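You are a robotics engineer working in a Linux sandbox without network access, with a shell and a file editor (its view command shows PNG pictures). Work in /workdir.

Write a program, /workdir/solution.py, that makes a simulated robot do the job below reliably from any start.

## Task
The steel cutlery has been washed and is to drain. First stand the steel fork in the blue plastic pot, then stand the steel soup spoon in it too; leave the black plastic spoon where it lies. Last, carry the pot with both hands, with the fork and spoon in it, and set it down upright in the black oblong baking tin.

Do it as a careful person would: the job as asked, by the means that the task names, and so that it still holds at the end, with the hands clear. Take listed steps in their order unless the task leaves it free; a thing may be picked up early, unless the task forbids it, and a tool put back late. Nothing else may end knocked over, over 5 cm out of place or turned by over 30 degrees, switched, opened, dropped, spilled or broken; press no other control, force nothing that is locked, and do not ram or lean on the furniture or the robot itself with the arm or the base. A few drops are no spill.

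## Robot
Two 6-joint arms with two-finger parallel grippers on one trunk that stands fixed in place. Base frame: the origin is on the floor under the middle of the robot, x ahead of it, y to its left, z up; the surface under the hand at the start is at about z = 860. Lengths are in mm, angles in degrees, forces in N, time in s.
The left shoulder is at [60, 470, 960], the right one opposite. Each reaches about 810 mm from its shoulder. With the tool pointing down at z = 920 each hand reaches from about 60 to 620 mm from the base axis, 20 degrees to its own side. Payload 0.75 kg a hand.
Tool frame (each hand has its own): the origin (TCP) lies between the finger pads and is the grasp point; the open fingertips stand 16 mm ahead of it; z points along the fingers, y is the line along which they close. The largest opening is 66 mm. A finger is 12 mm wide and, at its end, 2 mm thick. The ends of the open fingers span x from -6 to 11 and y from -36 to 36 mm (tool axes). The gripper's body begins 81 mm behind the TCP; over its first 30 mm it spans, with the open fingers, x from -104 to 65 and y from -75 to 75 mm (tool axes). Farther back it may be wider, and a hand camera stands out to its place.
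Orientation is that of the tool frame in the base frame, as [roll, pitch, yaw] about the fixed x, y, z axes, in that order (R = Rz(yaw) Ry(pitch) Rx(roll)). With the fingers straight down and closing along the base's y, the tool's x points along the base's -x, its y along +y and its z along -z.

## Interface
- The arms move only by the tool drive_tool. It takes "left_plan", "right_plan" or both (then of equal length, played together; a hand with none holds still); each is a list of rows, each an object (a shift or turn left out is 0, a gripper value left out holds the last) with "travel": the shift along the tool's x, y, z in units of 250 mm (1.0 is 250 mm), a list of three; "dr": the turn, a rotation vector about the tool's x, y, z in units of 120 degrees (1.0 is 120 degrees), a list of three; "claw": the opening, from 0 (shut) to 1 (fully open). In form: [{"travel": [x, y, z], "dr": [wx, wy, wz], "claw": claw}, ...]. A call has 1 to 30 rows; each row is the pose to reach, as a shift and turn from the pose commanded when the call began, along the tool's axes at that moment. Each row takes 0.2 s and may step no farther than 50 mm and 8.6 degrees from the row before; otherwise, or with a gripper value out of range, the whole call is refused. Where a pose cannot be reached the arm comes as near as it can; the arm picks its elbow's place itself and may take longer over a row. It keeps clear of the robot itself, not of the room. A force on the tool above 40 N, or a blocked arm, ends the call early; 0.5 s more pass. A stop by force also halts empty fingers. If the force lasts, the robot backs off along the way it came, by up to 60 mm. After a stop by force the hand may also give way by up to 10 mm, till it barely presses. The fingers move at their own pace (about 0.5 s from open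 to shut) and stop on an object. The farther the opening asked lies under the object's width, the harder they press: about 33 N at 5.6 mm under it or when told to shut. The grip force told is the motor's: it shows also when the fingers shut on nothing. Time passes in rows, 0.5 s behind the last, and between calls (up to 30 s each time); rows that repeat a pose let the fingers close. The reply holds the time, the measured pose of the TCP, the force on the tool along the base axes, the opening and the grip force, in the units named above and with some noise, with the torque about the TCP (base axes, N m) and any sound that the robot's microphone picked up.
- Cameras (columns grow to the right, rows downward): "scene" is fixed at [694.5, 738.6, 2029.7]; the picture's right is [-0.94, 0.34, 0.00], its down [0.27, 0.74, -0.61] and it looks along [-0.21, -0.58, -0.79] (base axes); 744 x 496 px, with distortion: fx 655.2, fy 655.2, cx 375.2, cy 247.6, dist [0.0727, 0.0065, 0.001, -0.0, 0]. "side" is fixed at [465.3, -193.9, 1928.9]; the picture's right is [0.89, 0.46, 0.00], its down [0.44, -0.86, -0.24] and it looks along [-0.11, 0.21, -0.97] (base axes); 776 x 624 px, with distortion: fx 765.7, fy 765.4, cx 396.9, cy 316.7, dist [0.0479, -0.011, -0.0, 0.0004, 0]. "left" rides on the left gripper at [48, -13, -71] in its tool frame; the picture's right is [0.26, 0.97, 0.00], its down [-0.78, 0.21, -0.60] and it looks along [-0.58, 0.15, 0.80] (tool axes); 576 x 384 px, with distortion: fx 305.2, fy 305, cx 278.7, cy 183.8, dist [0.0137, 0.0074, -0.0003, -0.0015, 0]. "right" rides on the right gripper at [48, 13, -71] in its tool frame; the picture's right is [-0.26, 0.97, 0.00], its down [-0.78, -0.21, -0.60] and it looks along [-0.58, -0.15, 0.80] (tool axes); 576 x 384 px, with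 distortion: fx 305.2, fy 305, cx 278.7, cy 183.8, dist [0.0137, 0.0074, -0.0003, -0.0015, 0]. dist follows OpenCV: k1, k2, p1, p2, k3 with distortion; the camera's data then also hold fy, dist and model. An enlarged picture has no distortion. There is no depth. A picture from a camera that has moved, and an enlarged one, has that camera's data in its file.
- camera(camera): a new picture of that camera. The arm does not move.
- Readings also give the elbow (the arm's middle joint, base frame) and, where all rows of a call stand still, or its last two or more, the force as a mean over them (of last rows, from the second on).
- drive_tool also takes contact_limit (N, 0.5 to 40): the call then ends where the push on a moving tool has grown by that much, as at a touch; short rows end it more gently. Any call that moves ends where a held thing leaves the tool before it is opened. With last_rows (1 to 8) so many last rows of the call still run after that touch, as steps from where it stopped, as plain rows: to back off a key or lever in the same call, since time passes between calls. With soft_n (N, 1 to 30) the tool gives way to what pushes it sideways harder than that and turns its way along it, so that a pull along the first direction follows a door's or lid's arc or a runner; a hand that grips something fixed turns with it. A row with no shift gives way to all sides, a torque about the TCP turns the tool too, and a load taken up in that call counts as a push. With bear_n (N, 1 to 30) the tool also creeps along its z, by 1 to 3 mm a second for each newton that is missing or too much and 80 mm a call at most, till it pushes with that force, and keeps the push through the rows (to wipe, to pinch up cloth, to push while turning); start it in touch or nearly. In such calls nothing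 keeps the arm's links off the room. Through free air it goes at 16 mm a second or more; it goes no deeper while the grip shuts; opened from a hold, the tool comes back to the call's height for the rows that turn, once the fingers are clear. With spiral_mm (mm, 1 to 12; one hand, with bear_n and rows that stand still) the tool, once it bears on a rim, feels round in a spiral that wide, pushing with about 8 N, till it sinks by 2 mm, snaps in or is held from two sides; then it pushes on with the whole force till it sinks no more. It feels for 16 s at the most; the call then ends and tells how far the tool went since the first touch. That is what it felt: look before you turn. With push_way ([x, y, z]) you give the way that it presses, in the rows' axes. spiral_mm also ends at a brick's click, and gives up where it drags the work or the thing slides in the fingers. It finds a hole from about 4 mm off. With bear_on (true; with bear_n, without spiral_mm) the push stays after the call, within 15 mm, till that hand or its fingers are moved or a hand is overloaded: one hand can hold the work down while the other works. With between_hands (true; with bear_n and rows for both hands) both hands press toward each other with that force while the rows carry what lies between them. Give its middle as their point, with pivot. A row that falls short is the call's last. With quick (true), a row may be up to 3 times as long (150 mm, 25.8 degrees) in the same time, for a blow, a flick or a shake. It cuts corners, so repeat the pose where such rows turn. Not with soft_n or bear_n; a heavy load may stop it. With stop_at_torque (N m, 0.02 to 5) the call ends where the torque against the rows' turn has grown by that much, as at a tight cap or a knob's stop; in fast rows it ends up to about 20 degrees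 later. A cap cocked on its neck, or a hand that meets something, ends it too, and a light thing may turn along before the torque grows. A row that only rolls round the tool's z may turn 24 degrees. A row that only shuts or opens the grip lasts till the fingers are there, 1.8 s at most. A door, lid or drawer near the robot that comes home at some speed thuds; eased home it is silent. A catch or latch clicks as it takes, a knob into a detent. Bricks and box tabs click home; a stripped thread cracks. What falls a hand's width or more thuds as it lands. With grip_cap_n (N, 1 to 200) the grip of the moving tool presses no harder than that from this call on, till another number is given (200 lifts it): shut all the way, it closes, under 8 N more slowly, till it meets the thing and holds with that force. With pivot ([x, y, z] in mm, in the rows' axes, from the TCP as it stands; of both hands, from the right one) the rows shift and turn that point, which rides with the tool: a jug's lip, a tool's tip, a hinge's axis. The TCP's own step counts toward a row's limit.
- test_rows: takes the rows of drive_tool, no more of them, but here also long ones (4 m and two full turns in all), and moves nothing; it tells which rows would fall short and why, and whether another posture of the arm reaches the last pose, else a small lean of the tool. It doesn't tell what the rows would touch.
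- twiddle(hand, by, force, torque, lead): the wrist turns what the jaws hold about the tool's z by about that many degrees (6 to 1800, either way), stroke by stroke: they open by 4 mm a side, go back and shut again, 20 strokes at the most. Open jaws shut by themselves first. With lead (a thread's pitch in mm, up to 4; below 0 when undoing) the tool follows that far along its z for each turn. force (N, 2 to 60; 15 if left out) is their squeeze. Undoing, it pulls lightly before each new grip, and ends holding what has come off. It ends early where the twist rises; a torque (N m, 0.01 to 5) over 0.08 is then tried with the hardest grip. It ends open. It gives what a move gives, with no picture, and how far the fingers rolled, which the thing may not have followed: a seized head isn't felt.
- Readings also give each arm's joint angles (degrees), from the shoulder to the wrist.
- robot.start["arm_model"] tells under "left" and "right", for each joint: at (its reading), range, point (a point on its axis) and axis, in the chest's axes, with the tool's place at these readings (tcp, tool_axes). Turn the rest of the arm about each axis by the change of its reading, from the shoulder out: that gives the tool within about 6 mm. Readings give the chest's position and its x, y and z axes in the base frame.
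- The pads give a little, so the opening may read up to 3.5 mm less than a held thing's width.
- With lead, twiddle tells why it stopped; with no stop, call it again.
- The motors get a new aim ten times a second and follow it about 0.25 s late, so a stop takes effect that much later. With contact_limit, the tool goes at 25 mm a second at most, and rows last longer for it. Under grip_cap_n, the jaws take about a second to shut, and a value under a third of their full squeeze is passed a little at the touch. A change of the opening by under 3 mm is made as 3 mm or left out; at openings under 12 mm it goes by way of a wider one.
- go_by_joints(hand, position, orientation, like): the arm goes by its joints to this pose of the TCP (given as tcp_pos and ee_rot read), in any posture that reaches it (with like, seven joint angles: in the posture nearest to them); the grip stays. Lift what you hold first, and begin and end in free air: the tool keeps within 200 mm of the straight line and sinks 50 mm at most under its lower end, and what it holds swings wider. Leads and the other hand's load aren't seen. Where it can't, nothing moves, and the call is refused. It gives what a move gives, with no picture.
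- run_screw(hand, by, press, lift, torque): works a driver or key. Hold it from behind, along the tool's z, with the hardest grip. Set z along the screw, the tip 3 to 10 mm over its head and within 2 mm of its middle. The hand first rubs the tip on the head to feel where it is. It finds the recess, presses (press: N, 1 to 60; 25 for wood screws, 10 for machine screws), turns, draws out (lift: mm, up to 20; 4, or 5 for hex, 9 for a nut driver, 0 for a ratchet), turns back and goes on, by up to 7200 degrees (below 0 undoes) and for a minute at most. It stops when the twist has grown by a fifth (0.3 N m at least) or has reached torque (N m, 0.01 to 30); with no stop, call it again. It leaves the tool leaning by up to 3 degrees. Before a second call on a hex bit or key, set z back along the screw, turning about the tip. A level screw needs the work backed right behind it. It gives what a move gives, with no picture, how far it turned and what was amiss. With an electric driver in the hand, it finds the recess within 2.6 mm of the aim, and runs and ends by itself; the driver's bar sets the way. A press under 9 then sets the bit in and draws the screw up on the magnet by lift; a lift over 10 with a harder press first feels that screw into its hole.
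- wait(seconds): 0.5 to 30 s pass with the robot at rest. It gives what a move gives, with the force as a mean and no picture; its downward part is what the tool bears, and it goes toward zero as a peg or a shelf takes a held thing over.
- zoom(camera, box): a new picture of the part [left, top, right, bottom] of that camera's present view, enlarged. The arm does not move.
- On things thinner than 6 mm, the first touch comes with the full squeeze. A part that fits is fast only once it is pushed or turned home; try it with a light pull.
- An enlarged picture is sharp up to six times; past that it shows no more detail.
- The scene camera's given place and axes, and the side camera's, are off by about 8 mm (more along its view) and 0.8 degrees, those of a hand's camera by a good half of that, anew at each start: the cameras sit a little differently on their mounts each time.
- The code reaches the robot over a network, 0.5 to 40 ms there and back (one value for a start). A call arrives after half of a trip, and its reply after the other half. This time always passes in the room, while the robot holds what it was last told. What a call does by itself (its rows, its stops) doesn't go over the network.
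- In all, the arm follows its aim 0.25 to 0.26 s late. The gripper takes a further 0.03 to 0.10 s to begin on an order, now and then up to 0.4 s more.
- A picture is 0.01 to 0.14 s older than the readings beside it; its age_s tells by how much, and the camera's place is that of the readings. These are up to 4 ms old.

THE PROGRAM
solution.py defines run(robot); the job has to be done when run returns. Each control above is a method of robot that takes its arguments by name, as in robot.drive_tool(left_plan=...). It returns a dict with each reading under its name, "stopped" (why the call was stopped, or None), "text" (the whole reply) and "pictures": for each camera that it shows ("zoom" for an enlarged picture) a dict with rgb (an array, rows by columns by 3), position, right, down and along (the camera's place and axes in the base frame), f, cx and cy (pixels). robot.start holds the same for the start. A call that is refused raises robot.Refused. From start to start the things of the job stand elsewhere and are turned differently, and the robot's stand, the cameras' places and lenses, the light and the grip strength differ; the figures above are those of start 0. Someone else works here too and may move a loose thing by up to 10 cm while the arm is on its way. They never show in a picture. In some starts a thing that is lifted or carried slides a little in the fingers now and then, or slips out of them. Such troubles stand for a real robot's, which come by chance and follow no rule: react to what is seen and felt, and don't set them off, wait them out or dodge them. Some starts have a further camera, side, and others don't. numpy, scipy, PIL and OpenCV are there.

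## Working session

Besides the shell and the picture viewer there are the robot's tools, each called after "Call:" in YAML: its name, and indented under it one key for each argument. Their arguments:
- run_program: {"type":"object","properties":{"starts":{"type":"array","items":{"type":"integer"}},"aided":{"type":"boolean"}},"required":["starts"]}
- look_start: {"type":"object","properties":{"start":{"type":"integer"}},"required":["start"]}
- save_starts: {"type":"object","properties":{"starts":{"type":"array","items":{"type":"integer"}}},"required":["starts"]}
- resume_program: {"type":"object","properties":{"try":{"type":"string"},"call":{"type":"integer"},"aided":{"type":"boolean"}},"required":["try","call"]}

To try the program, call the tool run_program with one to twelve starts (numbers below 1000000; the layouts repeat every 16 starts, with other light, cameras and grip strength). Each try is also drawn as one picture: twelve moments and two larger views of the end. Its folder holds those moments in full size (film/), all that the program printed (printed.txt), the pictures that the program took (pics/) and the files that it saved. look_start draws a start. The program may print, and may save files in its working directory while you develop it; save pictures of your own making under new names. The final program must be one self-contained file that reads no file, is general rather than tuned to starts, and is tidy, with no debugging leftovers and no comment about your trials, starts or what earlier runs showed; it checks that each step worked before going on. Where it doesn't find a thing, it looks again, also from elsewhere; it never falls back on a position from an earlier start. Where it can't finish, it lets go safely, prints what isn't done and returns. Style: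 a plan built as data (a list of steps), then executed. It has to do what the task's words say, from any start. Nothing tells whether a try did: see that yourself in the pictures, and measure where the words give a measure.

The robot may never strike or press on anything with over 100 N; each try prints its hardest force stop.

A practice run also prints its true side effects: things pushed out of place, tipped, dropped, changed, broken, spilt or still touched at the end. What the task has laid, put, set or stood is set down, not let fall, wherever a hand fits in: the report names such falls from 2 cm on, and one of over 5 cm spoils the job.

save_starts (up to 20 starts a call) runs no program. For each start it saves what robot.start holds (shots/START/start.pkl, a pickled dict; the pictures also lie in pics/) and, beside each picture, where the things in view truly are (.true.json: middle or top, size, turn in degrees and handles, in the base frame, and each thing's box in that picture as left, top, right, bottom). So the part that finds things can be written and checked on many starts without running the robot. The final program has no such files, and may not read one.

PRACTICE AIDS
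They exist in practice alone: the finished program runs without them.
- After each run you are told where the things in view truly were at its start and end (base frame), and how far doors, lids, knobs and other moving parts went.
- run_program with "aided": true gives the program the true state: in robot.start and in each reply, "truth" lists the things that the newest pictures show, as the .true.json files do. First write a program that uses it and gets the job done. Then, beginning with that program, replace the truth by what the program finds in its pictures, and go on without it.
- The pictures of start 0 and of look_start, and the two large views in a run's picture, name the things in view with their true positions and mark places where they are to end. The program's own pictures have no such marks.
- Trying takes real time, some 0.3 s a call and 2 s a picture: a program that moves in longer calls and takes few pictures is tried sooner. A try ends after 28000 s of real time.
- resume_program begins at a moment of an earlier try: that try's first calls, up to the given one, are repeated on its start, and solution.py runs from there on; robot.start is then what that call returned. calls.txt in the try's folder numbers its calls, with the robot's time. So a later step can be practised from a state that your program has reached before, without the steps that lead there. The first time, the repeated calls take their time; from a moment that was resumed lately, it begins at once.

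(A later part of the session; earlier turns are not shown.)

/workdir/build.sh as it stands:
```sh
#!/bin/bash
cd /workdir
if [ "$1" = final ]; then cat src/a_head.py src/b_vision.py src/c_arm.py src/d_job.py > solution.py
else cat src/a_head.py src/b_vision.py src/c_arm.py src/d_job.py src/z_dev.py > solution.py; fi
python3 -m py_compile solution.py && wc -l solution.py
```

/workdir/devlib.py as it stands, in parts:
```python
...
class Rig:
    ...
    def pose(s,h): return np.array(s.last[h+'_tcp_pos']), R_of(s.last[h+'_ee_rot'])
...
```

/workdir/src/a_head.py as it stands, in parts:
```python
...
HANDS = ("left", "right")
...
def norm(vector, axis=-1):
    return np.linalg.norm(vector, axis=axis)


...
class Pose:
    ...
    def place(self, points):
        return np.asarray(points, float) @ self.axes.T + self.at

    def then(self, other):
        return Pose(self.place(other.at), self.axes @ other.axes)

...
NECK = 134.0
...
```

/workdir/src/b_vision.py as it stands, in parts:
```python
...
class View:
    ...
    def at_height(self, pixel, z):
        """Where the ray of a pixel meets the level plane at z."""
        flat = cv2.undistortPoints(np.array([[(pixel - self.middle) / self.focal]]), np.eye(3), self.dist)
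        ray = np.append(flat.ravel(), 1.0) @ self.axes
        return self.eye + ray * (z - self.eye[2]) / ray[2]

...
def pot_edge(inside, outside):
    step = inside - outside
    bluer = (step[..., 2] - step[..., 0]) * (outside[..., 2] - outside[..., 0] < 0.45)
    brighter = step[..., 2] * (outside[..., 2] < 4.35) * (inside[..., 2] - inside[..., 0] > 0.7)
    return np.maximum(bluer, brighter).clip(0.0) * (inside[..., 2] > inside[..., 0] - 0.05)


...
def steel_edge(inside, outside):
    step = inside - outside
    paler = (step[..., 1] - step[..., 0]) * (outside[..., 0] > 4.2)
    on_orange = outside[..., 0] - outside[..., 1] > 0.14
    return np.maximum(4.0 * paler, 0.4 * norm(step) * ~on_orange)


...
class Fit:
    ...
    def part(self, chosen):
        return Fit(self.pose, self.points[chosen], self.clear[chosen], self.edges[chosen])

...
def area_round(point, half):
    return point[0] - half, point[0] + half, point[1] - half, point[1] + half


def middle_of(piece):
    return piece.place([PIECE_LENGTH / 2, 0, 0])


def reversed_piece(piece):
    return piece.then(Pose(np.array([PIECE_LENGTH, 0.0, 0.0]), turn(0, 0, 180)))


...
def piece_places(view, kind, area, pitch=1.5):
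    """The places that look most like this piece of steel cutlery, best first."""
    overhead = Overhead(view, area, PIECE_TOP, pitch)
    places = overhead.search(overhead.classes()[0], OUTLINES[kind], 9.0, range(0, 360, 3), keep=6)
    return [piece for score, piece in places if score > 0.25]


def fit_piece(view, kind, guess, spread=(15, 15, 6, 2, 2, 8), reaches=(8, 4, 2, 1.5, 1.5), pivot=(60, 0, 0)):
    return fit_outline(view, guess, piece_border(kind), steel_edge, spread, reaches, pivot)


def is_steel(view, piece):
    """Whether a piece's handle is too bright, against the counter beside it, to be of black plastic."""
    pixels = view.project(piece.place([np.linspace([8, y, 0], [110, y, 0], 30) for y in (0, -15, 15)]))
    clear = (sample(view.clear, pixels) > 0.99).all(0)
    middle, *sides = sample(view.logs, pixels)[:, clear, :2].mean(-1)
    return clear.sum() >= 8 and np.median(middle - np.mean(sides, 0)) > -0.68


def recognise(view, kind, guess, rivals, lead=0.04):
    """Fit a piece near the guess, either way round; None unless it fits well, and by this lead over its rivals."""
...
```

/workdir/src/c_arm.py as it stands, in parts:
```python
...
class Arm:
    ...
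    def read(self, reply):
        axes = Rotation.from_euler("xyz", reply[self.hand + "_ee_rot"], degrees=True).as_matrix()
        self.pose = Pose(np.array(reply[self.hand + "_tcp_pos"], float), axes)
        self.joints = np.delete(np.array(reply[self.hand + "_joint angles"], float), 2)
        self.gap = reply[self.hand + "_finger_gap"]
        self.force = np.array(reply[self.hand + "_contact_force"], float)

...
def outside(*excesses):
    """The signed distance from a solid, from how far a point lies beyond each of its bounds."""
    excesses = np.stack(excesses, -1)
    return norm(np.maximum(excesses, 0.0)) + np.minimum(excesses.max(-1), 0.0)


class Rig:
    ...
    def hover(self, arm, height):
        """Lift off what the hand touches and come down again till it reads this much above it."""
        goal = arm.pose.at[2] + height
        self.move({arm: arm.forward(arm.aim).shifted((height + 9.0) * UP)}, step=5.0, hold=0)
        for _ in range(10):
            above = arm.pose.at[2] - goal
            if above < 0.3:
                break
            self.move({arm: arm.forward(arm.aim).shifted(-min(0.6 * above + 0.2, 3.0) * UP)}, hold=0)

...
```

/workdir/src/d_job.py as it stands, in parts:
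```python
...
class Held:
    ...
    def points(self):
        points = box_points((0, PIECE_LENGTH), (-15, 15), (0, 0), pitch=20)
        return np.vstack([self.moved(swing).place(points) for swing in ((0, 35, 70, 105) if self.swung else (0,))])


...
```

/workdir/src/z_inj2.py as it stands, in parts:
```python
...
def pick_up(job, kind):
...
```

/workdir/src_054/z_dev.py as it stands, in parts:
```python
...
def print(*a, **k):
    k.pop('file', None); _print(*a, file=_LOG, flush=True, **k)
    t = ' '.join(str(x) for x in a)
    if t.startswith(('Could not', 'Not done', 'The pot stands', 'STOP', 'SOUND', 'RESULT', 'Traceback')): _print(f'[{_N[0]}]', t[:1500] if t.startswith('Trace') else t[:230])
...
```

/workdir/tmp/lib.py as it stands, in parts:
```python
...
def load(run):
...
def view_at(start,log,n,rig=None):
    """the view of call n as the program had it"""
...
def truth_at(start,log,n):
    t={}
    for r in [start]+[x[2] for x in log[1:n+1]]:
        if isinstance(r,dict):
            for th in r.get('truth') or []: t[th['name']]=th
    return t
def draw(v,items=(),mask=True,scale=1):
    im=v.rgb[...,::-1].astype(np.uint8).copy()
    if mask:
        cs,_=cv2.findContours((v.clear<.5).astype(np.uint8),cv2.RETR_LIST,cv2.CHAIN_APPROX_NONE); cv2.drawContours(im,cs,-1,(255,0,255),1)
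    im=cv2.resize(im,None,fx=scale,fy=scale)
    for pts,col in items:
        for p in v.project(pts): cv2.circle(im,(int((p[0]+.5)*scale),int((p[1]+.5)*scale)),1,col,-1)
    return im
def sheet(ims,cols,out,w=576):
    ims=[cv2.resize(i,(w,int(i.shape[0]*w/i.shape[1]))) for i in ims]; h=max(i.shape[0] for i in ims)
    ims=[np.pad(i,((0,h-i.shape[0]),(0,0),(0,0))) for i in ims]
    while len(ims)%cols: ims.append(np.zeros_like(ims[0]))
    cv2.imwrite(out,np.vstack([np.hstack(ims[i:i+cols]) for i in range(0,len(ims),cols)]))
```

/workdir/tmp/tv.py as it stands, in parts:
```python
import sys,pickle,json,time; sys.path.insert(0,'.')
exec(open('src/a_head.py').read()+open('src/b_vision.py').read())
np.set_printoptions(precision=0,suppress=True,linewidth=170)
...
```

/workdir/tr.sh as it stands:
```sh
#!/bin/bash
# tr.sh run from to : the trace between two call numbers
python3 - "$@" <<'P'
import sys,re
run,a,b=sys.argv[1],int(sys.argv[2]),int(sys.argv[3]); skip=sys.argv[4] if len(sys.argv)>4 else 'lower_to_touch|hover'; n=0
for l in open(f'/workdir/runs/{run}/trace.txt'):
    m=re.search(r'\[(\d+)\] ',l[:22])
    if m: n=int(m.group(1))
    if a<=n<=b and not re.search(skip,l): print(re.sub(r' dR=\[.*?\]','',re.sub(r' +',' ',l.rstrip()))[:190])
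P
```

```bash
cd /workdir && grep -n "Could not\|Setback\|STOP\|stopped" runs/056_start13/printed.txt runs/056_start2/printed.txt | head -40; ./tr.sh 056_start2 160 182
```

```text
runs/056_start13/printed.txt:1:[100] Could not pick up the spoon: INJECTED.
runs/056_start13/printed.txt:2:[114] Could not pick up the spoon: the spoon is not where it was seen.
runs/056_start13/printed.txt:3:[122] Could not pick up the spoon: the spoon is not where it was seen.
runs/056_start13/printed.txt:4:[130] Could not pick up the spoon: the spoon is not where it was seen.
runs/056_start13/printed.txt:5:[137] Could not pick up the spoon: the spoon is not where it was seen.
runs/056_start13/printed.txt:6:[145] Could not pick up the spoon: the spoon is not where it was seen.
runs/056_start2/printed.txt:1:[14] Could not pick up the fork: the fork is no longer under the hand.
runs/056_start2/printed.txt:2:[119] Could not pick up the spoon: INJECTED.
runs/056_start2/printed.txt:3:[127] Could not pick up the spoon: the spoon is not where it was seen.
runs/056_start2/printed.txt:4:[174] STOP time: 222.3 | left_tcp_pos: [118.9, 332.1, 1075.1] | left_ee_rot: [-179.9, 0.2, 113.1] | left_contact_force: [1.0, -0.3, 0.4] | left_wrist_torque: [-0.01, -0.01, -0.03] | left_finger_gap: 66.0 | left_gripper_force: 0.0 | left
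runs/056_start2/printed.txt:5:[174] Could not pick up the spoon: stopped in row 2 (right hand): the force on the tool passed its limit at 40 N (the readings are from after the stop); the commanded pose is now the measured one.
runs/056_start2/printed.txt:6:[182] Could not pick up the spoon: the spoon is not where it was seen.
STOP time: 222.3 | left_tcp_pos: [118.9, 332.1, 1075.1] | left_ee_rot: [-179.9, 0.2, 113.1] | left_contact_force: [1.0, -0.3, 0.4] | left_wrist_torque: [-0.01, -0.01, -0.03] | left_finger_ga
Could not pick up the spoon: stopped in row 2 (right hand): the force on the tool passed its limit at 40 N (the readings are from after the stop); the commanded pose is now the measured one.
== pick up the spoon
[175] t=225.1 move<rise<park r n=11 p=[ 187.7 -204.4 1058.3] d=[-1.3 -1.1 -1.7] F=[-0.5, 2.0, -8.8] gap=27.0 g=0.1
[176] t=228.8 travel<park<survey r n=16 p=[ 119.9 -330.2 1074.2] d=[-0.1 -0.2 -0.8] F=[1.6, 9.3, 5.1] gap=27.0 g=0.1
 [179] best_of find_pot 1.00/0.95 [] -> <[374.7 57.7 859.8] h-0 t0.1>
 [179] find_pot [] -> <[374.7 57.7 859.8] h-0 t0.1>
 [180] recognise ['spoon'] -> <[ 114.7 -225.5 850. ] h15 t3.3>
 [180] survey [] -> {pot: <[374.7 57.7 859.8] h-0 t0.1>, tin: <[600.7 10.6 860. ] h-0 t0.0>, spoon: <[ 126.7 -215.8 865. ] h15 t0.0>}
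 [180] choose_grasp [] -> Grasp(right s42 a0)
[181] t=235.9 travel<look_from_above<home_in r n=15 p=[ 98.4 -223.4 1066.4] d=[0.6 0.1 0.4] F=[-0.9, -8.1, -4.2] gap=66.0 g=0.0
 [182] best_of pot_near 0.41/0.97 0.40/0.95 0.40/0.97 [] -> <[395.9 58.1 862.5] h0 t2.6>
 [182] recognise ['spoon'] -> None
 [182] recognise ['spoon'] -> None
 [182] recognise ['spoon'] -> None
 [182] recognise ['spoon'] -> None
 [182] recognise ['spoon'] -> None
Could not pick up the spoon: the spoon is not where it was seen.
== pick up the spoon
```

```bash
cd /workdir && ./tr.sh 056_start2 128 174 'xxxx' | tail -70; cat > tmp/v56.py <<'E'
exec(open('/workdir/tmp/lib.py').read())
ims=[]
for run,ns in (('056_start13',(114,122,130)),('056_start2',(127,182))):
  start,log=load(run)
  for n in ns:
    v,rig=view_at(start,log,n)
    t=truth_at(start,log,n)['soup spoon']; print(run,n,log[n][1],t.get('centre'),t.get('yaw'),t.get('tilt'))
    g=piece_places(v,'spoon',area_round(np.array(t['centre']),170.))
    its=[]
    for guess in g[:3]:
        name='spoon'
        fits=[fit_piece(v,name,pose.then(Pose(np.array([x,0.,0.])))) for pose,x in product((guess,reversed_piece(guess)),(0.,-10.,10.))]
        f=max(fits,key=lambda f:f.support); h,e=(f.part(f.points[:,0]<l) for l in (NECK,3.))
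        print('  ',name,guess.at,round(guess.heading),'->',f.pose.at,round(f.pose.heading),*(f"{x.seen:.2f}/{x.support:.2f}" for x in (f,h,e)),is_steel(v,f.pose))
        if not its: its=[(f.pose.place(f.points[f.edges>0]),(0,255,0)),(f.pose.place(f.points[f.edges==0]),(0,0,255))]
    ims.append(draw(v,its,scale=1))
sheet(ims,3,'tmp/a.png',576)
E
python3 tmp/v56.py
```

```text
[128] t=176.3 move<rise<park r n=4 p=[ 97.9 -224.1 1060.2] d=[ 0.1 -0.5 0.2] F=[1.2, 1.2, -7.5] gap=66.0 g=0.2
[129] t=179.9 travel<park<survey r n=15 p=[ 119.5 -329.5 1075.8] d=[-0.5 0.5 0.8] F=[2.4, 9.1, 4.8] gap=66.0 g=0.0
 [132] best_of find_pot 1.00/0.98 [] -> <[354.5 59.2 859.9] h0 t0.1>
 [132] find_pot [] -> <[354.5 59.2 859.9] h0 t0.1>
 [133] recognise ['spoon'] -> None
 [134] recognise ['spoon'] -> None
 [135] recognise ['spoon'] -> None
 [136] recognise ['spoon'] -> None
 [137] recognise ['spoon'] -> None
 [138] recognise ['spoon'] -> None
 [138] best_of find_pot 1.00/0.92 [] -> <[374.5 58.2 859.8] h-0 t0.1>
 [138] find_pot [] -> <[374.5 58.2 859.8] h-0 t0.1>
 [139] recognise ['spoon'] -> <[ 114.8 -225.5 850.1] h15 t3.3>
 [139] survey [] -> {pot: <[354.5 59.2 859.9] h0 t0.1>, tin: <[579.6 10.2 860. ] h0 t0.0>, spoon: <[ 106.7 -214.7 865.1] h15 t0.0>}
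 [139] choose_grasp [] -> Grasp(right s42 a0)
[140] t=189.6 travel<look_from_above<home_in r n=16 p=[ 77.3 -221.8 1046.6] d=[-0.5 0.7 0.5] F=[0.2, -7.9, -4.1] gap=66.0 g=0.1
 [141] best_of pot_near 0.33/1.00 0.34/1.00 0.33/1.00 [] -> <[403.7 66. 857. ] h0 t1.1>
 [141] recognise ['spoon'] -> <[ 140.4 -223.6 859. ] h15 t3.8>
 [141] choose_grasp [] -> Grasp(right s56 a10)
[144] t=194.8 move<settle<home_in r n=12 p=[ 145.4 -221.6 919.3] d=[0.5 0.8 0.4] F=[0.9, -0.1, 7.7] gap=36.0 g=0.0
 [145] best_of home_in 1.00/0.80 0.91/0.33 1.00/0.79 1.00/0.81 1.00/0.27 1.00/0.80 1.00/0.80 0.91/0.33 1.00/0.81 [] -> <[ 140.3 -221.3 852.5] h16 t5.6>
[148] t=197.4 move<settle<home_in r n=7 p=[ 193.9 -206.4 888.5] d=[-0.4 -0.2 0.8] F=[-5.4, -8.7, 0.7] gap=36.0 g=0.0
 [149] best_of home_in 0.77/0.82 0.82/0.36 0.72/0.43 0.77/0.81 0.81/0.37 0.71/0.47 0.78/0.83 0.83/0.34 0.73/0.45 [] -> <[ 137.2 -221.8 852.9] h16 t5.5>
[150] t=199.6 move<pick_up<pick_up r n=5 p=[ 192. -205.6 878.5] d=[0.5 0.7 1.4] F=[1.5, 0.5, 7.6] gap=27.0 g=0.1
[151] t=200.5 move<lower_to_touch<pick_up r n=2 p=[ 191.7 -205.5 876.4] d=[0.2 0.8 0.9] F=[0.4, 1.6, 6.7] gap=27.0 g=0.0
[152] t=201.4 move<lower_to_touch<pick_up r n=2 p=[ 191.9 -205.5 873.8] d=[ 0.4 0.8 -0.1] F=[0.4, -0.8, 7.2] gap=27.0 g=0.0
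[153] t=202.4 move<lower_to_touch<pick_up r n=2 p=[ 191.6 -205.9 872.2] d=[ 0.1 0.4 -0.1] F=[0.0, -1.3, 5.6] gap=27.0 g=0.1
[154] t=203.3 move<lower_to_touch<pick_up r n=2 p=[ 191.8 -205.1 871.3] d=[0.3 1.2 0.6] F=[2.3, -0.2, 7.1] gap=27.0 g=0.0
[155] t=204.2 move<lower_to_touch<pick_up r n=2 p=[ 191.5 -205. 869.5] d=[-0. 1.3 0.4] F=[0.8, 0.7, 6.8] gap=27.0 g=0.2
[156] t=205.2 move<lower_to_touch<pick_up r n=2 p=[ 191.3 -205.3 868.7] d=[-0.2 1. 1.2] F=[1.0, 1.4, 6.0] gap=27.0 g=0.0
[157] t=206.1 move<lower_to_touch<pick_up r n=2 p=[ 191. -205.2 867. ] d=[-0.5 1.1 1.1] F=[1.5, 1.0, 7.4] gap=27.0 g=0.0
[158] t=207.0 move<lower_to_touch<pick_up r n=2 p=[ 190.9 -205.7 864.4] d=[-0.6 0.6 0.1] F=[0.3, -1.3, 6.2] gap=27.0 g=0.1
[159] t=208.0 move<lower_to_touch<pick_up r n=2 p=[ 190.8 -205.6 863.1] d=[-0.7 0.7 0.4] F=[0.5, 1.1, 7.2] gap=27.0 g=0.1
[160] t=208.9 move<lower_to_touch<pick_up r n=2 p=[ 191. -205.1 861.4] d=[-0.5 1.2 0.3] F=[0.2, 1.6, 6.9] gap=27.0 g=0.0
[161] t=209.8 move<lower_to_touch<pick_up r n=2 p=[ 191. -204.7 860.5] d=[-0.5 1.6 1. ] F=[-0.4, 0.1, 7.2] gap=27.0 g=0.1
[162] t=210.8 move<lower_to_touch<pick_up r n=2 p=[ 190.7 -204.8 858.9] d=[-0.8 1.5 1. ] F=[-3.5, -2.2, 12.2] gap=27.0 g=0.1
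[163] t=211.7 move<lower_to_touch<pick_up r n=2 p=[ 190.4 -204.9 857.7] d=[-1.1 1.4 1.4] F=[-1.8, -1.8, 11.3] gap=27.0 g=0.1
[164] t=212.6 move<lower_to_touch<pick_up r n=2 p=[ 190.1 -204.4 856.4] d=[-1.4 1.9 1.7] F=[-3.0, 0.3, 13.6] gap=27.1 g=0.2
[165] t=213.5 move<lower_to_touch<pick_up r n=2 p=[ 190. -204.3 856.1] d=[-1.5 2. 3. ] F=[-3.5, -0.6, 16.2] gap=27.1 g=0.0
[166] t=214.5 move<lower_to_touch<pick_up r n=2 p=[ 189.7 -203.6 855.1] d=[-1.8 2.7 3.6] F=[-5.3, -0.7, 17.7] gap=27.1 g=0.1
[167] t=215.4 move<lower_to_touch<pick_up r n=2 p=[ 189. -203.7 853.2] d=[-2.5 2.6 3.3] F=[-5.6, 1.0, 15.3] gap=26.8 g=0.0
[168] t=216.3 move<lower_to_touch<pick_up r n=2 p=[ 188.9 -203.5 852.8] d=[-2.6 2.8 4.5] F=[-7.5, -1.4, 18.4] gap=26.8 g=0.1
[169] t=217.5 move<hover<pick_up r n=3 p=[ 189.4 -204.7 857.6] d=[-2.1 1.6 -0.3] F=[-0.6, 1.4, -10.2] gap=27.0 g=0.2
[170] t=218.4 move<hover<pick_up r n=2 p=[ 189.9 -204.3 856.7] d=[-1.6 2. 1.6] F=[-0.9, -0.7, 6.3] gap=27.0 g=0.2
[171] t=219.3 move<hover<pick_up r n=2 p=[ 189.8 -204.2 855.7] d=[-1.7 2.1 2.7] F=[-3.8, -1.5, 16.5] gap=27.1 g=0.4
[172] t=220.2 move<hover<pick_up r n=2 p=[ 189.7 -204. 855.4] d=[-1.8 2.3 4. ] F=[-5.2, -0.4, 19.5] gap=27.1 g=0.7
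[173] t=221.2 move<hover<pick_up r n=2 p=[ 189.6 -203.7 855. ] d=[-1.9 2.6 5. ] F=[-6.8, -3.4, 22.3] gap=27.3 g=0.6
STOP time: 222.3 | left_tcp_pos: [118.9, 332.1, 1075.1] | left_ee_rot: [-179.9, 0.2, 113.1] | left_contact_force: [1.0, -0.3, 0.4] | left_wrist_torque: [-0.01, -0.01, -0.03] | left_finger_ga
[174] t=222.3 move<hover<pick_up r n=2 p=[ 189.2 -203.3 853.6] d=[ 0.2 0. -0.1] F=[-2.4, -3.3, 0.9] gap=27.1 g=0.7
Could not pick up the spoon: stopped in row 2 (right hand): the force on the tool passed its limit at 40 N (the readings are from after the stop); the commanded pose is now the measured one.
== pick up the spoon
056_start13 114 {'camera': 'right'} [234.0, -197.0, 862.0] 14.0 2
   spoon [ 148.2 -211.2  865. ] 12 -> [ 142.8 -213.2  861.3] 12 1.00/0.91 1.00/0.88 1.00/0.30 True
   spoon [ 287.3 -182.3  865. ] -168 -> [ 142.4 -213.3  861. ] 12 1.00/0.91 1.00/0.88 1.00/0.09 True
   spoon [ 242.3 -191.3  865. ] -168 -> [ 226.7 -194.3  863.8] -167 0.69/0.45 1.00/0.51 1.00/0.25 True
056_start13 122 {'camera': 'right'} [234.0, -197.0, 862.0] 14.0 2
   spoon [ 146.7 -211.2  865. ] 12 -> [ 142.8 -212.6  861.3] 12 1.00/0.92 1.00/0.89 1.00/0.10 True
   spoon [ 284.3 -182.3  865. ] -168 -> [ 143.3 -212.6  862. ] 12 1.00/0.92 1.00/0.88 1.00/0.18 True
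   spoon [ 236.3 -192.8  865. ] -168 -> [ 222.6 -195.   865.6] -167 0.70/0.44 1.00/0.50 1.00/0.38 True
056_start13 130 {'camera': 'right'} [234.0, -197.0, 862.0] 14.0 2
   spoon [ 143.7 -211.2  865. ] 12 -> [ 142.6 -212.   860.5] 12 1.00/0.93 1.00/0.89 1.00/0.10 True
   spoon [ 284.3 -182.3  865. ] -168 -> [ 144.  -211.7  861.2] 12 1.00/0.88 1.00/0.87 1.00/0.30 True
   spoon [ 239.3 -191.3  865. ] -168 -> [ 225.3 -193.5  865.2] -167 0.68/0.50 1.00/0.54 1.00/0.38 True
056_start2 127 {'camera': 'right'} [219.0, -196.0, 861.0] 15.0 3
   spoon [ 140.3 -224.1  865. ] 15 -> [ 137.6 -224.5  861.6] 15 1.00/0.80 1.00/0.77 1.00/0.30 True
   spoon [ 275.7 -186.9  865. ] -165 -> [ 125.4 -226.9  867. ] 15 1.00/0.48 1.00/0.62 1.00/0.00 True
   spoon [ 232.2 -198.9  865. ] -165 -> [ 225.4 -201.2  859.4] -165 0.76/0.40 1.00/0.50 1.00/0.38 True
056_start2 182 {'camera': 'right'} [219.0, -196.0, 861.0] 15.0 3
   spoon [ 143.3 -224.1  865. ] 15 -> [ 138.2 -224.1  860.9] 14 1.00/0.81 1.00/0.72 1.00/0.00 True
   spoon [ 275.7 -188.4  865. ] -165 -> [ 128.4 -226.3  864.5] 14 1.00/0.51 1.00/0.64 1.00/0.00 True
   spoon [ 230.7 -200.4  865. ] -165 -> [ 232.8 -200.4  857.5] -165 0.79/0.38 1.00/0.47 1.00/0.38 True
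```

View /workdir/tmp/a.png

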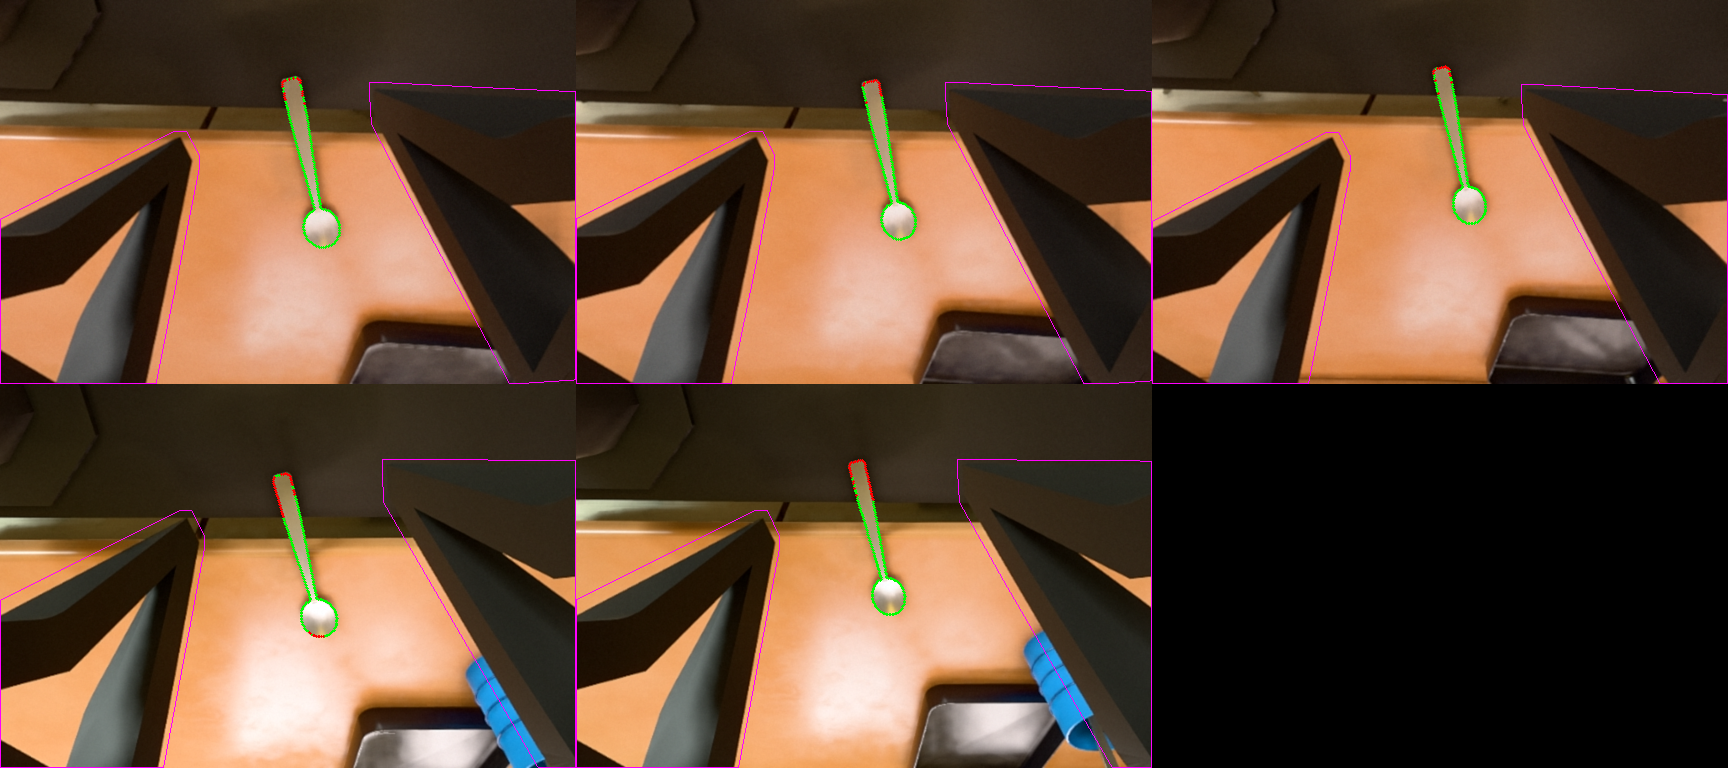

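```bash
cd /workdir && cp -r src src_056 && python3 - <<'E'
import re
p='src/b_vision.py'; s=open(p).read()
old='''    step = inside - outside
    paler = (step[..., 1] - step[..., 0]) * (outside[..., 0] > 4.2)
    on_orange = outside[..., 0] - outside[..., 1] > 0.14
    return np.maximum(4.0 * paler, 0.4 * norm(step) * ~on_orange)
'''
new='''    step = inside - outside
    paler = (step[..., 1] - step[..., 0]) * (outside[..., 0] > 4.2)
    on_counter_top = (outside[..., 0] - outside[..., 1] > 0.14) & (outside[..., 0] > 4.4)
    return np.maximum(4.0 * paler, 0.4 * norm(step) * ~on_counter_top)
'''
assert old in s; open(p,'w').write(s.replace(old,new).replace('on_counter_top','on_orange'))
p='src/c_arm.py'; s=open(p).read()
old='''        goal = arm.pose.at[2] + height
'''
new='''        goal, touch_force = arm.pose.at[2] + height, arm.force[2]
'''
assert old in s; s=s.replace(old,new)
old='''            if above < 0.3:
'''
new='''            if above < 0.3 or arm.force[2] > touch_force:
'''
assert old in s; s=s.replace(old,new)
open(p,'w').write(s)
E
python3 tmp/v56.py; ls -t tmp/*.py | head -30; ls shots | wc -l; nproc
```

```text
056_start13 114 {'camera': 'right'} [234.0, -197.0, 862.0] 14.0 2
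   spoon [ 148.2 -211.2  865. ] 12 -> [ 139.3 -213.7  868. ] 12 1.00/1.00 1.00/1.00 1.00/1.00 True
   spoon [ 287.3 -182.3  865. ] -168 -> [ 139.5 -213.7  867.5] 12 1.00/1.00 1.00/1.00 1.00/1.00 True
   spoon [ 242.3 -191.3  865. ] -168 -> [ 212.6 -197.3  868.2] -167 0.58/0.49 0.96/0.49 1.00/0.50 True
056_start13 122 {'camera': 'right'} [234.0, -197.0, 862.0] 14.0 2
   spoon [ 146.7 -211.2  865. ] 12 -> [ 139.2 -213.3  868.3] 12 1.00/1.00 1.00/1.00 1.00/1.00 True
   spoon [ 284.3 -182.3  865. ] -168 -> [ 139.3 -213.3  868. ] 12 1.00/1.00 1.00/1.00 1.00/1.00 True
   spoon [ 236.3 -192.8  865. ] -168 -> [ 203.  -199.3  869.6] -168 0.56/0.50 0.93/0.50 1.00/0.50 True
056_start13 130 {'camera': 'right'} [234.0, -197.0, 862.0] 14.0 2
   spoon [ 143.7 -211.2  865. ] 12 -> [ 139.7 -212.4  867.6] 12 1.00/1.00 1.00/1.00 1.00/1.00 True
   spoon [ 284.3 -182.3  865. ] -168 -> [ 139.7 -212.4  868.9] 12 1.00/0.97 1.00/1.00 1.00/1.00 True
   spoon [ 239.3 -191.3  865. ] -168 -> [ 201.1 -198.8  869.3] -167 0.52/0.52 0.85/0.52 1.00/0.50 True
056_start2 127 {'camera': 'right'} [219.0, -196.0, 861.0] 15.0 3
   spoon [ 140.3 -224.1  865. ] 15 -> [ 133.3 -224.4  869.6] 15 1.00/0.96 1.00/1.00 1.00/1.00 True
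   spoon [ 275.7 -186.9  865. ] -165 -> [ 133.1 -224.3  869.5] 15 1.00/0.91 1.00/1.00 1.00/1.00 True
   spoon [ 232.2 -198.9  865. ] -165 -> [ 197.4 -207.4  869.5] -165 0.60/0.49 0.99/0.49 1.00/0.50 True
056_start2 182 {'camera': 'right'} [219.0, -196.0, 861.0] 15.0 3
   spoon [ 143.3 -224.1  865. ] 15 -> [ 135.4 -224.8  867.6] 15 1.00/1.00 1.00/1.00 1.00/1.00 True
   spoon [ 275.7 -188.4  865. ] -165 -> [ 137.3 -224.4  866.1] 14 1.00/0.82 1.00/0.91 1.00/0.00 True
   spoon [ 230.7 -200.4  865. ] -165 -> [ 204.5 -206.5  870.7] -165 0.61/0.50 1.00/0.50 1.00/0.38 True
tmp/v56.py
tmp/v148.py
tmp/rank.py
tmp/final_check.py
tmp/old_check.py
tmp/v141.py
tmp/r6.py
tmp/r5.py
tmp/r4.py
tmp/r3.py
tmp/r2.py
tmp/r1.py
tmp/rimlib.py
tmp/mkrim.py
tmp/v126.py
tmp/eq.py
tmp/deg.py
tmp/gr2.py
tmp/fl3.py
tmp/fl2.py
tmp/fl.py
tmp/pc.py
tmp/tr1.py
tmp/tl.py
tmp/trials.py
tmp/exp_tail.py
tmp/b.py
tmp/mkh.py
tmp/sum.py
tmp/fp.py
16
2
```

```bash
cd /workdir && python3 - <<'E'
import re,glob
# in earlier runs: would the force test in hover have ended it early?
n=0;early=[]
for f in sorted(glob.glob('runs/05[1-6]_start*/trace.txt')):
    last=None; seq=[]
    for l in open(f):
        m=re.match(r'\[(\d+)\] t=\S+ move<(lower_to_touch|hover)<pick_up.* p=\[(.*?)\].* F=\[(.*?)\]',l)
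        if m:
            z=float(m.group(3).split()[2]); F=float(m.group(4).split(',')[2])
            if m.group(2)=='lower_to_touch': last=(z,F); seq=[]
            else: seq.append((z,F))
        elif seq:
            n+=1
            for i,(z,F) in enumerate(seq[:-1]):
                if F>last[1]: early.append((f,last,seq,i)); break
            seq=[]
print(n,len(early))
for e in early: print(e)
E
```

```text
163 2
('runs/056_start2/trace.txt', (852.8, 18.4), [(857.6, -10.2), (856.7, 6.3), (855.7, 16.5), (855.4, 19.5), (855.0, 22.3)], 3)
('runs/056_start2/trace.txt', (853.9, 5.9), [(864.1, -10.0), (861.9, 7.3), (858.3, 6.0), (855.8, 6.8), (854.8, 8.2)], 1)
```

```bash
cd /workdir && sed -i 's/if above < 0.3 or arm.force\[2\] > touch_force:/if above < 0.3 or arm.force[2] > max(touch_force, TOUCH_FORCE):/' src/c_arm.py && cat tmp/rank.py; head -20 tmp/final_check.py | cut -c1-150; cat tmp/sum.py; sed -n 1,30p runs/055_start150/trace.txt | cut -c1-200
```

```text
import pickle,sys,numpy as np,glob,json,collections
sys.path.insert(0,'/workdir/tmp')
import final_check as S, old_check as O
R={0:[],1:[]}
for f in sorted(glob.glob('/workdir/shots/*/start.pkl'))[int(sys.argv[1])::2]:
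    st=pickle.load(open(f,'rb')); d=f[:-9]
    for c in ('scene','side'):
        if c not in st['pictures']: continue
        T=json.load(open(glob.glob(d+f'pics/*{c}*.true.json')[0])); T=T if isinstance(T,list) else T.get('things',T)
        T={t['name']:t for t in T}
        for kind,name in (('fork','fork'),('spoon','soup spoon')):
            if name not in T: continue
            c0=np.array(T[name].get('centre') or T[name]['middle']); r=[]
            for i,(M,area) in enumerate(((O,O.WORK_AREA),(S,S.PIECE_AREA))):
                v=M.View(st['pictures'][c]); p=M.find_pot(v,.55); v=v.without([p.place(M.POT_BODY)] if p else [],2)
                pl=M.piece_places(v,kind,area); k=[j for j,g in enumerate(pl) if np.linalg.norm((M.middle_of(g)-c0)[:2])<50]
                r.append(k[0] if k else 9); R[i].append(r[-1])
            if r[1]>r[0] and r[1]>2: print(d,c,kind,r)
for i in R: print(i,sorted(collections.Counter(R[i]).items()))
"""Stand the steel fork and the steel soup spoon in the blue pot, then carry the pot
with both hands into the baking tin.

The fixed cameras tell roughly where things are.  Every touch is then aimed with the
hand's own camera, because only that shares the errors of the arm's readings.
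Lengths are in mm, angles in degrees, forces in N.
"""
from collections import Counter
from copy import copy
from dataclasses import dataclass, field, replace
from itertools import compress, product
from typing import Callable

import cv2
import numpy as np
from scipy.fft import irfft2, rfft2
from scipy.optimize import least_squares
from scipy.spatial import cKDTree
from scipy.spatial.transform import Rotation

"""one line for each run: setbacks and carry figures"""
import sys,re,glob,subprocess
for d in sorted(x for a in sys.argv[1:] for x in glob.glob(f'/workdir/runs/{a}*')):
    r=d.split('/')[-1]; L=subprocess.run(['python3','/workdir/tmp/cs.py',r],capture_output=True,text=True).stdout
    F=[int(x) for x in re.findall(r' F(\d+)',L)]; t=[int(x) for x in re.findall(r' t(\d+) foot',L)]; s=[float(x) for x in re.findall(r'slid ([-\d.]+)',L)]
    T=open(d+'/trace.txt').read()
    print(r,'Fmax',max(F,default=0),'tilt',max(t,default=0),'mean %.1f'%(sum(t)/max(len(t),1)),'slid',max(s,default=0),'|',' | '.join(x[10:75] for x in re.findall(r'Could not .*',T)),'|',T.strip().split('\n')[-1][:22])
== pick up the fork
[1] t=7.1 travel<park<survey l n=30 p=[ 122.8  324.9 1081. ] d=[ 2.8 -5.1  6. ] dR=[-0.1  0.1  1.7] F=[3.8, -7.7, 9.0] gap=66.1 g=0.0
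[2] t=8.4 travel<park<survey l n=4 p=[ 120.   329.7 1075.4] d=[-0.  -0.3  0.4] dR=[ 0.1  0.  -0.1] F=[4.0, -6.2, 8.5] gap=66.1 g=0.0
[4] t=15.7 travel<park<survey r n=30 p=[ 124.4 -320.3 1083.8] d=[4.4 9.7 8.8] dR=[-0.1  0.  -2.6] F=[3.7, 7.1, 8.8] gap=66.1 g=0.0
[5] t=17.2 travel<park<survey r n=5 p=[ 120.  -328.9 1075.4] d=[0.  1.1 0.4] dR=[-0.1  0.  -0.1] F=[3.9, 7.1, 8.5] gap=66.1 g=0.1
   [8] best_of find_pot 1.00/0.98 [] -> <[385.5  52.4 859.9] h0 t0.0>
   [8] find_pot  [] -> <[385.5  52.4 859.9] h0 t0.0>
   [9] recognise  ['fork'] -> None
   [10] recognise  ['fork'] -> <[249.8  89.4 862. ] h85 t1.7>
   [10] survey  [] -> {pot: <[385.5  52.4 859.9] h0 t0.0>, tin: <[574.6 -35.1 860. ] h87 t0.0>, fork: <[252.2  89.2 865. ] h85 t0.0>}
   [10] choose_grasp  [] -> Grasp(left s42 a0)
[11] t=26.2 travel<look_from_above<home_in l n=30 p=[ 239.7   78.4 1041.2] d=[-9.9 19.  15.2] dR=[  0.2  -0.  -11.9] F=[-7.3, 14.4, -5.8] gap=66.1 g=0.0
[12] t=27.9 travel<look_from_above<home_in l n=6 p=[ 249.5   58.8 1026.4] d=[-0.1 -0.6  0.4] dR=[-0.  -0.2 -0.4] F=[-7.2, 17.0, -5.8] gap=66.1 g=0.0
   [13] best_of pot_near 0.12/1.00 0.13/1.00 0.12/1.00 [] -> None
   [13] recognise  ['fork'] -> <[253.8  83.9 869.8] h88 t0.2>
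   [13] choose_grasp  [] -> Grasp(left s42 a0)
[16] t=31.4 move<settle<home_in l n=9 p=[256.3  84.2 927.2] d=[ 2.4 -1.3  1.5] dR=[-0.3 -0.1 -0. ] F=[1.5, -3.5, 6.9] gap=36.0 g=0.1
[17] t=32.5 move<settle<home_in l n=3 p=[251.8  86.1 925.9] d=[ 0.4 -0.7  1.6] dR=[-0.3 -0.1 -0. ] F=[8.4, -15.8, 1.4] gap=36.0 g=0.1
[18] t=33.6 move<settle<home_in l n=3 p=[253.4  85.5 924.2] d=[-0.1 -0.7  0.1] dR=[-0.1 -0.2 -0. ] F=[-8.6, 14.9, -3.8] gap=36.0 g=0.0
   [19] best_of home_in 1.00/0.94 1.00/0.94 1.00/0.94 1.00/0.95 0.99/0.19 1.00/0.85 1.00/0.91 1.00/0.65 1.00/0.73 [] -> <[253.5  83.6 868.2] h88 t0.4>
[22] t=35.9 move<settle<home_in l n=6 p=[255.5 128.4 898.3] d=[ 0.6 -0.3  0.9] dR=[-0.2 -0.2  0.1] F=[7.6, -15.0, -0.9] gap=36.0 g=0.0
   [23] best_of home_in 0.91/0.95 0.91/0.95 0.90/0.23 0.91/0.94 0.91/0.94 0.91/0.94 0.92/0.95 0.92/0.95 0.91/0.24 [] -> <[254.4  85.  867.3] h88 t0.5>
[24] t=37.8 move<pick_up l n=5 p=[256.1 129.  886.5] d=[ 0.8 -1.4  1.1] dR=[ 0.1 -0.   0.2] F=[1.9, -3.7, 6.6] gap=26.9 g=0.0
[25] t=38.7 move<lower_to_touch<pick_up l n=2 p=[256.2 129.  884.3] d=[ 0.9 -1.4  0.5] dR=[-0.  -0.1  0.2] F=[2.1, -2.9, 6.2] gap=26.9 g=0.1
[26] t=39.7 move<lower_to_touch<pick_up l n=2 p=[256.5 128.8 883.5] d=[ 1.2 -1.6  1.3] dR=[-0.  -0.1  0.2] F=[2.4, -4.0, 5.9] gap=26.9 g=0.1
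[27] t=40.6 move<lower_to_touch<pick_up l n=2 p=[256.3 129.7 881.3] d=[ 1.  -0.7  0.7] dR=[ 0.1 -0.1  0.2] F=[0.5, -3.0, 5.8] gap=26.9 g=0.0
[28] t=41.5 move<lower_to_touch<pick_up l n=2 p=[256.5 129.7 880.2] d=[ 1.2 -0.7  1.2] dR=[-0.  -0.1  0.2] F=[1.5, -4.2, 7.1] gap=26.9 g=0.0
[29] t=42.4 move<lower_to_touch<pick_up l n=2 p=[256.5 129.5 878.5] d=[ 1.2 -0.9  1.1] dR=[-0.  -0.1  0.2] F=[1.2, -3.5, 5.2] gap=26.9 g=0.1
[30] t=43.3 move<lower_to_touch<pick_up l n=2 p=[256.5 129.8 877.2] d=[ 1.2 -0.6  1.4] dR=[ 0.1 -0.1  0.2] F=[1.0, -3.1, 6.1] gap=26.9 g=0.2
[31] t=44.2 move<lower_to_touch<pick_up l n=2 p=[256.8 129.5 875.5] d=[ 1.5 -0.9  1.3] dR=[-0.  -0.1  0.3] F=[1.9, -3.3, 8.5] gap=26.9 g=0.0
```

```bash
cd /workdir && cat > tmp/reg57.py <<'E'
exec(open('/workdir/tmp/lib.py').read())
new_edge=steel_edge
def old_edge(inside, outside):
    step = inside - outside
    paler = (step[..., 1] - step[..., 0]) * (outside[..., 0] > 4.2)
    on_orange = outside[..., 0] - outside[..., 1] > 0.14
    return np.maximum(4.0 * paler, 0.4 * norm(step) * ~on_orange)
import re
tot=Counter()
for d in sorted(glob.glob('runs/05[45]_start*'))[int(sys.argv[1])::2]:
    run=d[5:]; start,log=load(run); T=open(d+'/trace.txt').read()
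    seen=set()
    for n,kind,res in re.findall(r"\[(\d+)\] recognise  \['(\w+)'\] -> (\S+)",T):
        n=int(n)
        if (n,kind) in seen or log[n][0] not in('zoom','camera'): continue
        seen.add((n,kind))
        if len(seen)>9: break
        v,rig=view_at(start,log,n)
        c=v.at_height(np.array(v.clear.shape[::-1])/2,865.)
        if log[n][0]=='camera':
            if log[n][1]['camera'] not in HANDS: continue
            c=rig.arms[log[n][1]['camera']].pose.at
        out=[]
        gs=piece_places(v,kind,area_round(c,170.))[:2]
        for e in (old_edge,new_edge):
            steel_edge=e
            out.append(next((p for p in (recognise(v,kind,g,['spoon'] if kind=='fork' else []) for g in gs) if p),None))
        a,b=out; key=(a is not None,b is not None); tot[key]+=1
        if key[0]!=key[1] or (a and norm(middle_of(a)-middle_of(b))>2): print(run,n,kind,log[n][0],a and a.at,b and b.at,flush=True)
print(tot)
E
(timeout 560 python3 tmp/reg57.py 0 > tmp/reg0.txt 2>&1 & timeout 560 python3 tmp/reg57.py 1 > tmp/reg1.txt 2>&1; wait); cat tmp/reg0.txt tmp/reg1.txt
```

```text
Counter({(False, False): 71, (True, True): 37})
054_start139 8 fork zoom None [221.8 287.7 854.5]
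054_start141 11 fork zoom None [202.  134.1 861.8]
055_start155 70 spoon zoom [ 397.2 -189.3  869.9] [ 394.4 -192.5  863.7]
Counter({(False, False): 68, (True, True): 38, (False, True): 2})
```

```bash
cd /workdir && grep -m3 "survey" runs/054_start139/trace.txt | grep -v "t=" | cut -c1-220; grep -m2 "survey  \[" runs/054_start139/trace.txt | cut -c1-220; ./build.sh; awk 'length>120' src/[a-d]_*.py
```

```text
   [8] survey  [] -> {pot: <[296.1 111.5 859.9] h0 t0.0>, tin: <[649.3 107.3 860. ] h92 t0.0>, fork: <[229.8 286.9 865. ] h-27 t0.0>}
   [8] survey  [] -> {pot: <[296.1 111.5 859.9] h0 t0.0>, tin: <[649.3 107.3 860. ] h92 t0.0>, fork: <[229.8 286.9 865. ] h-27 t0.0>}
   [69] survey  [] -> {pot: <[296.1 111.3 859.9] h-0 t0.0>, tin: <[649.2 107.5 860. ] h92 t0.0>}
1941 solution.py
```

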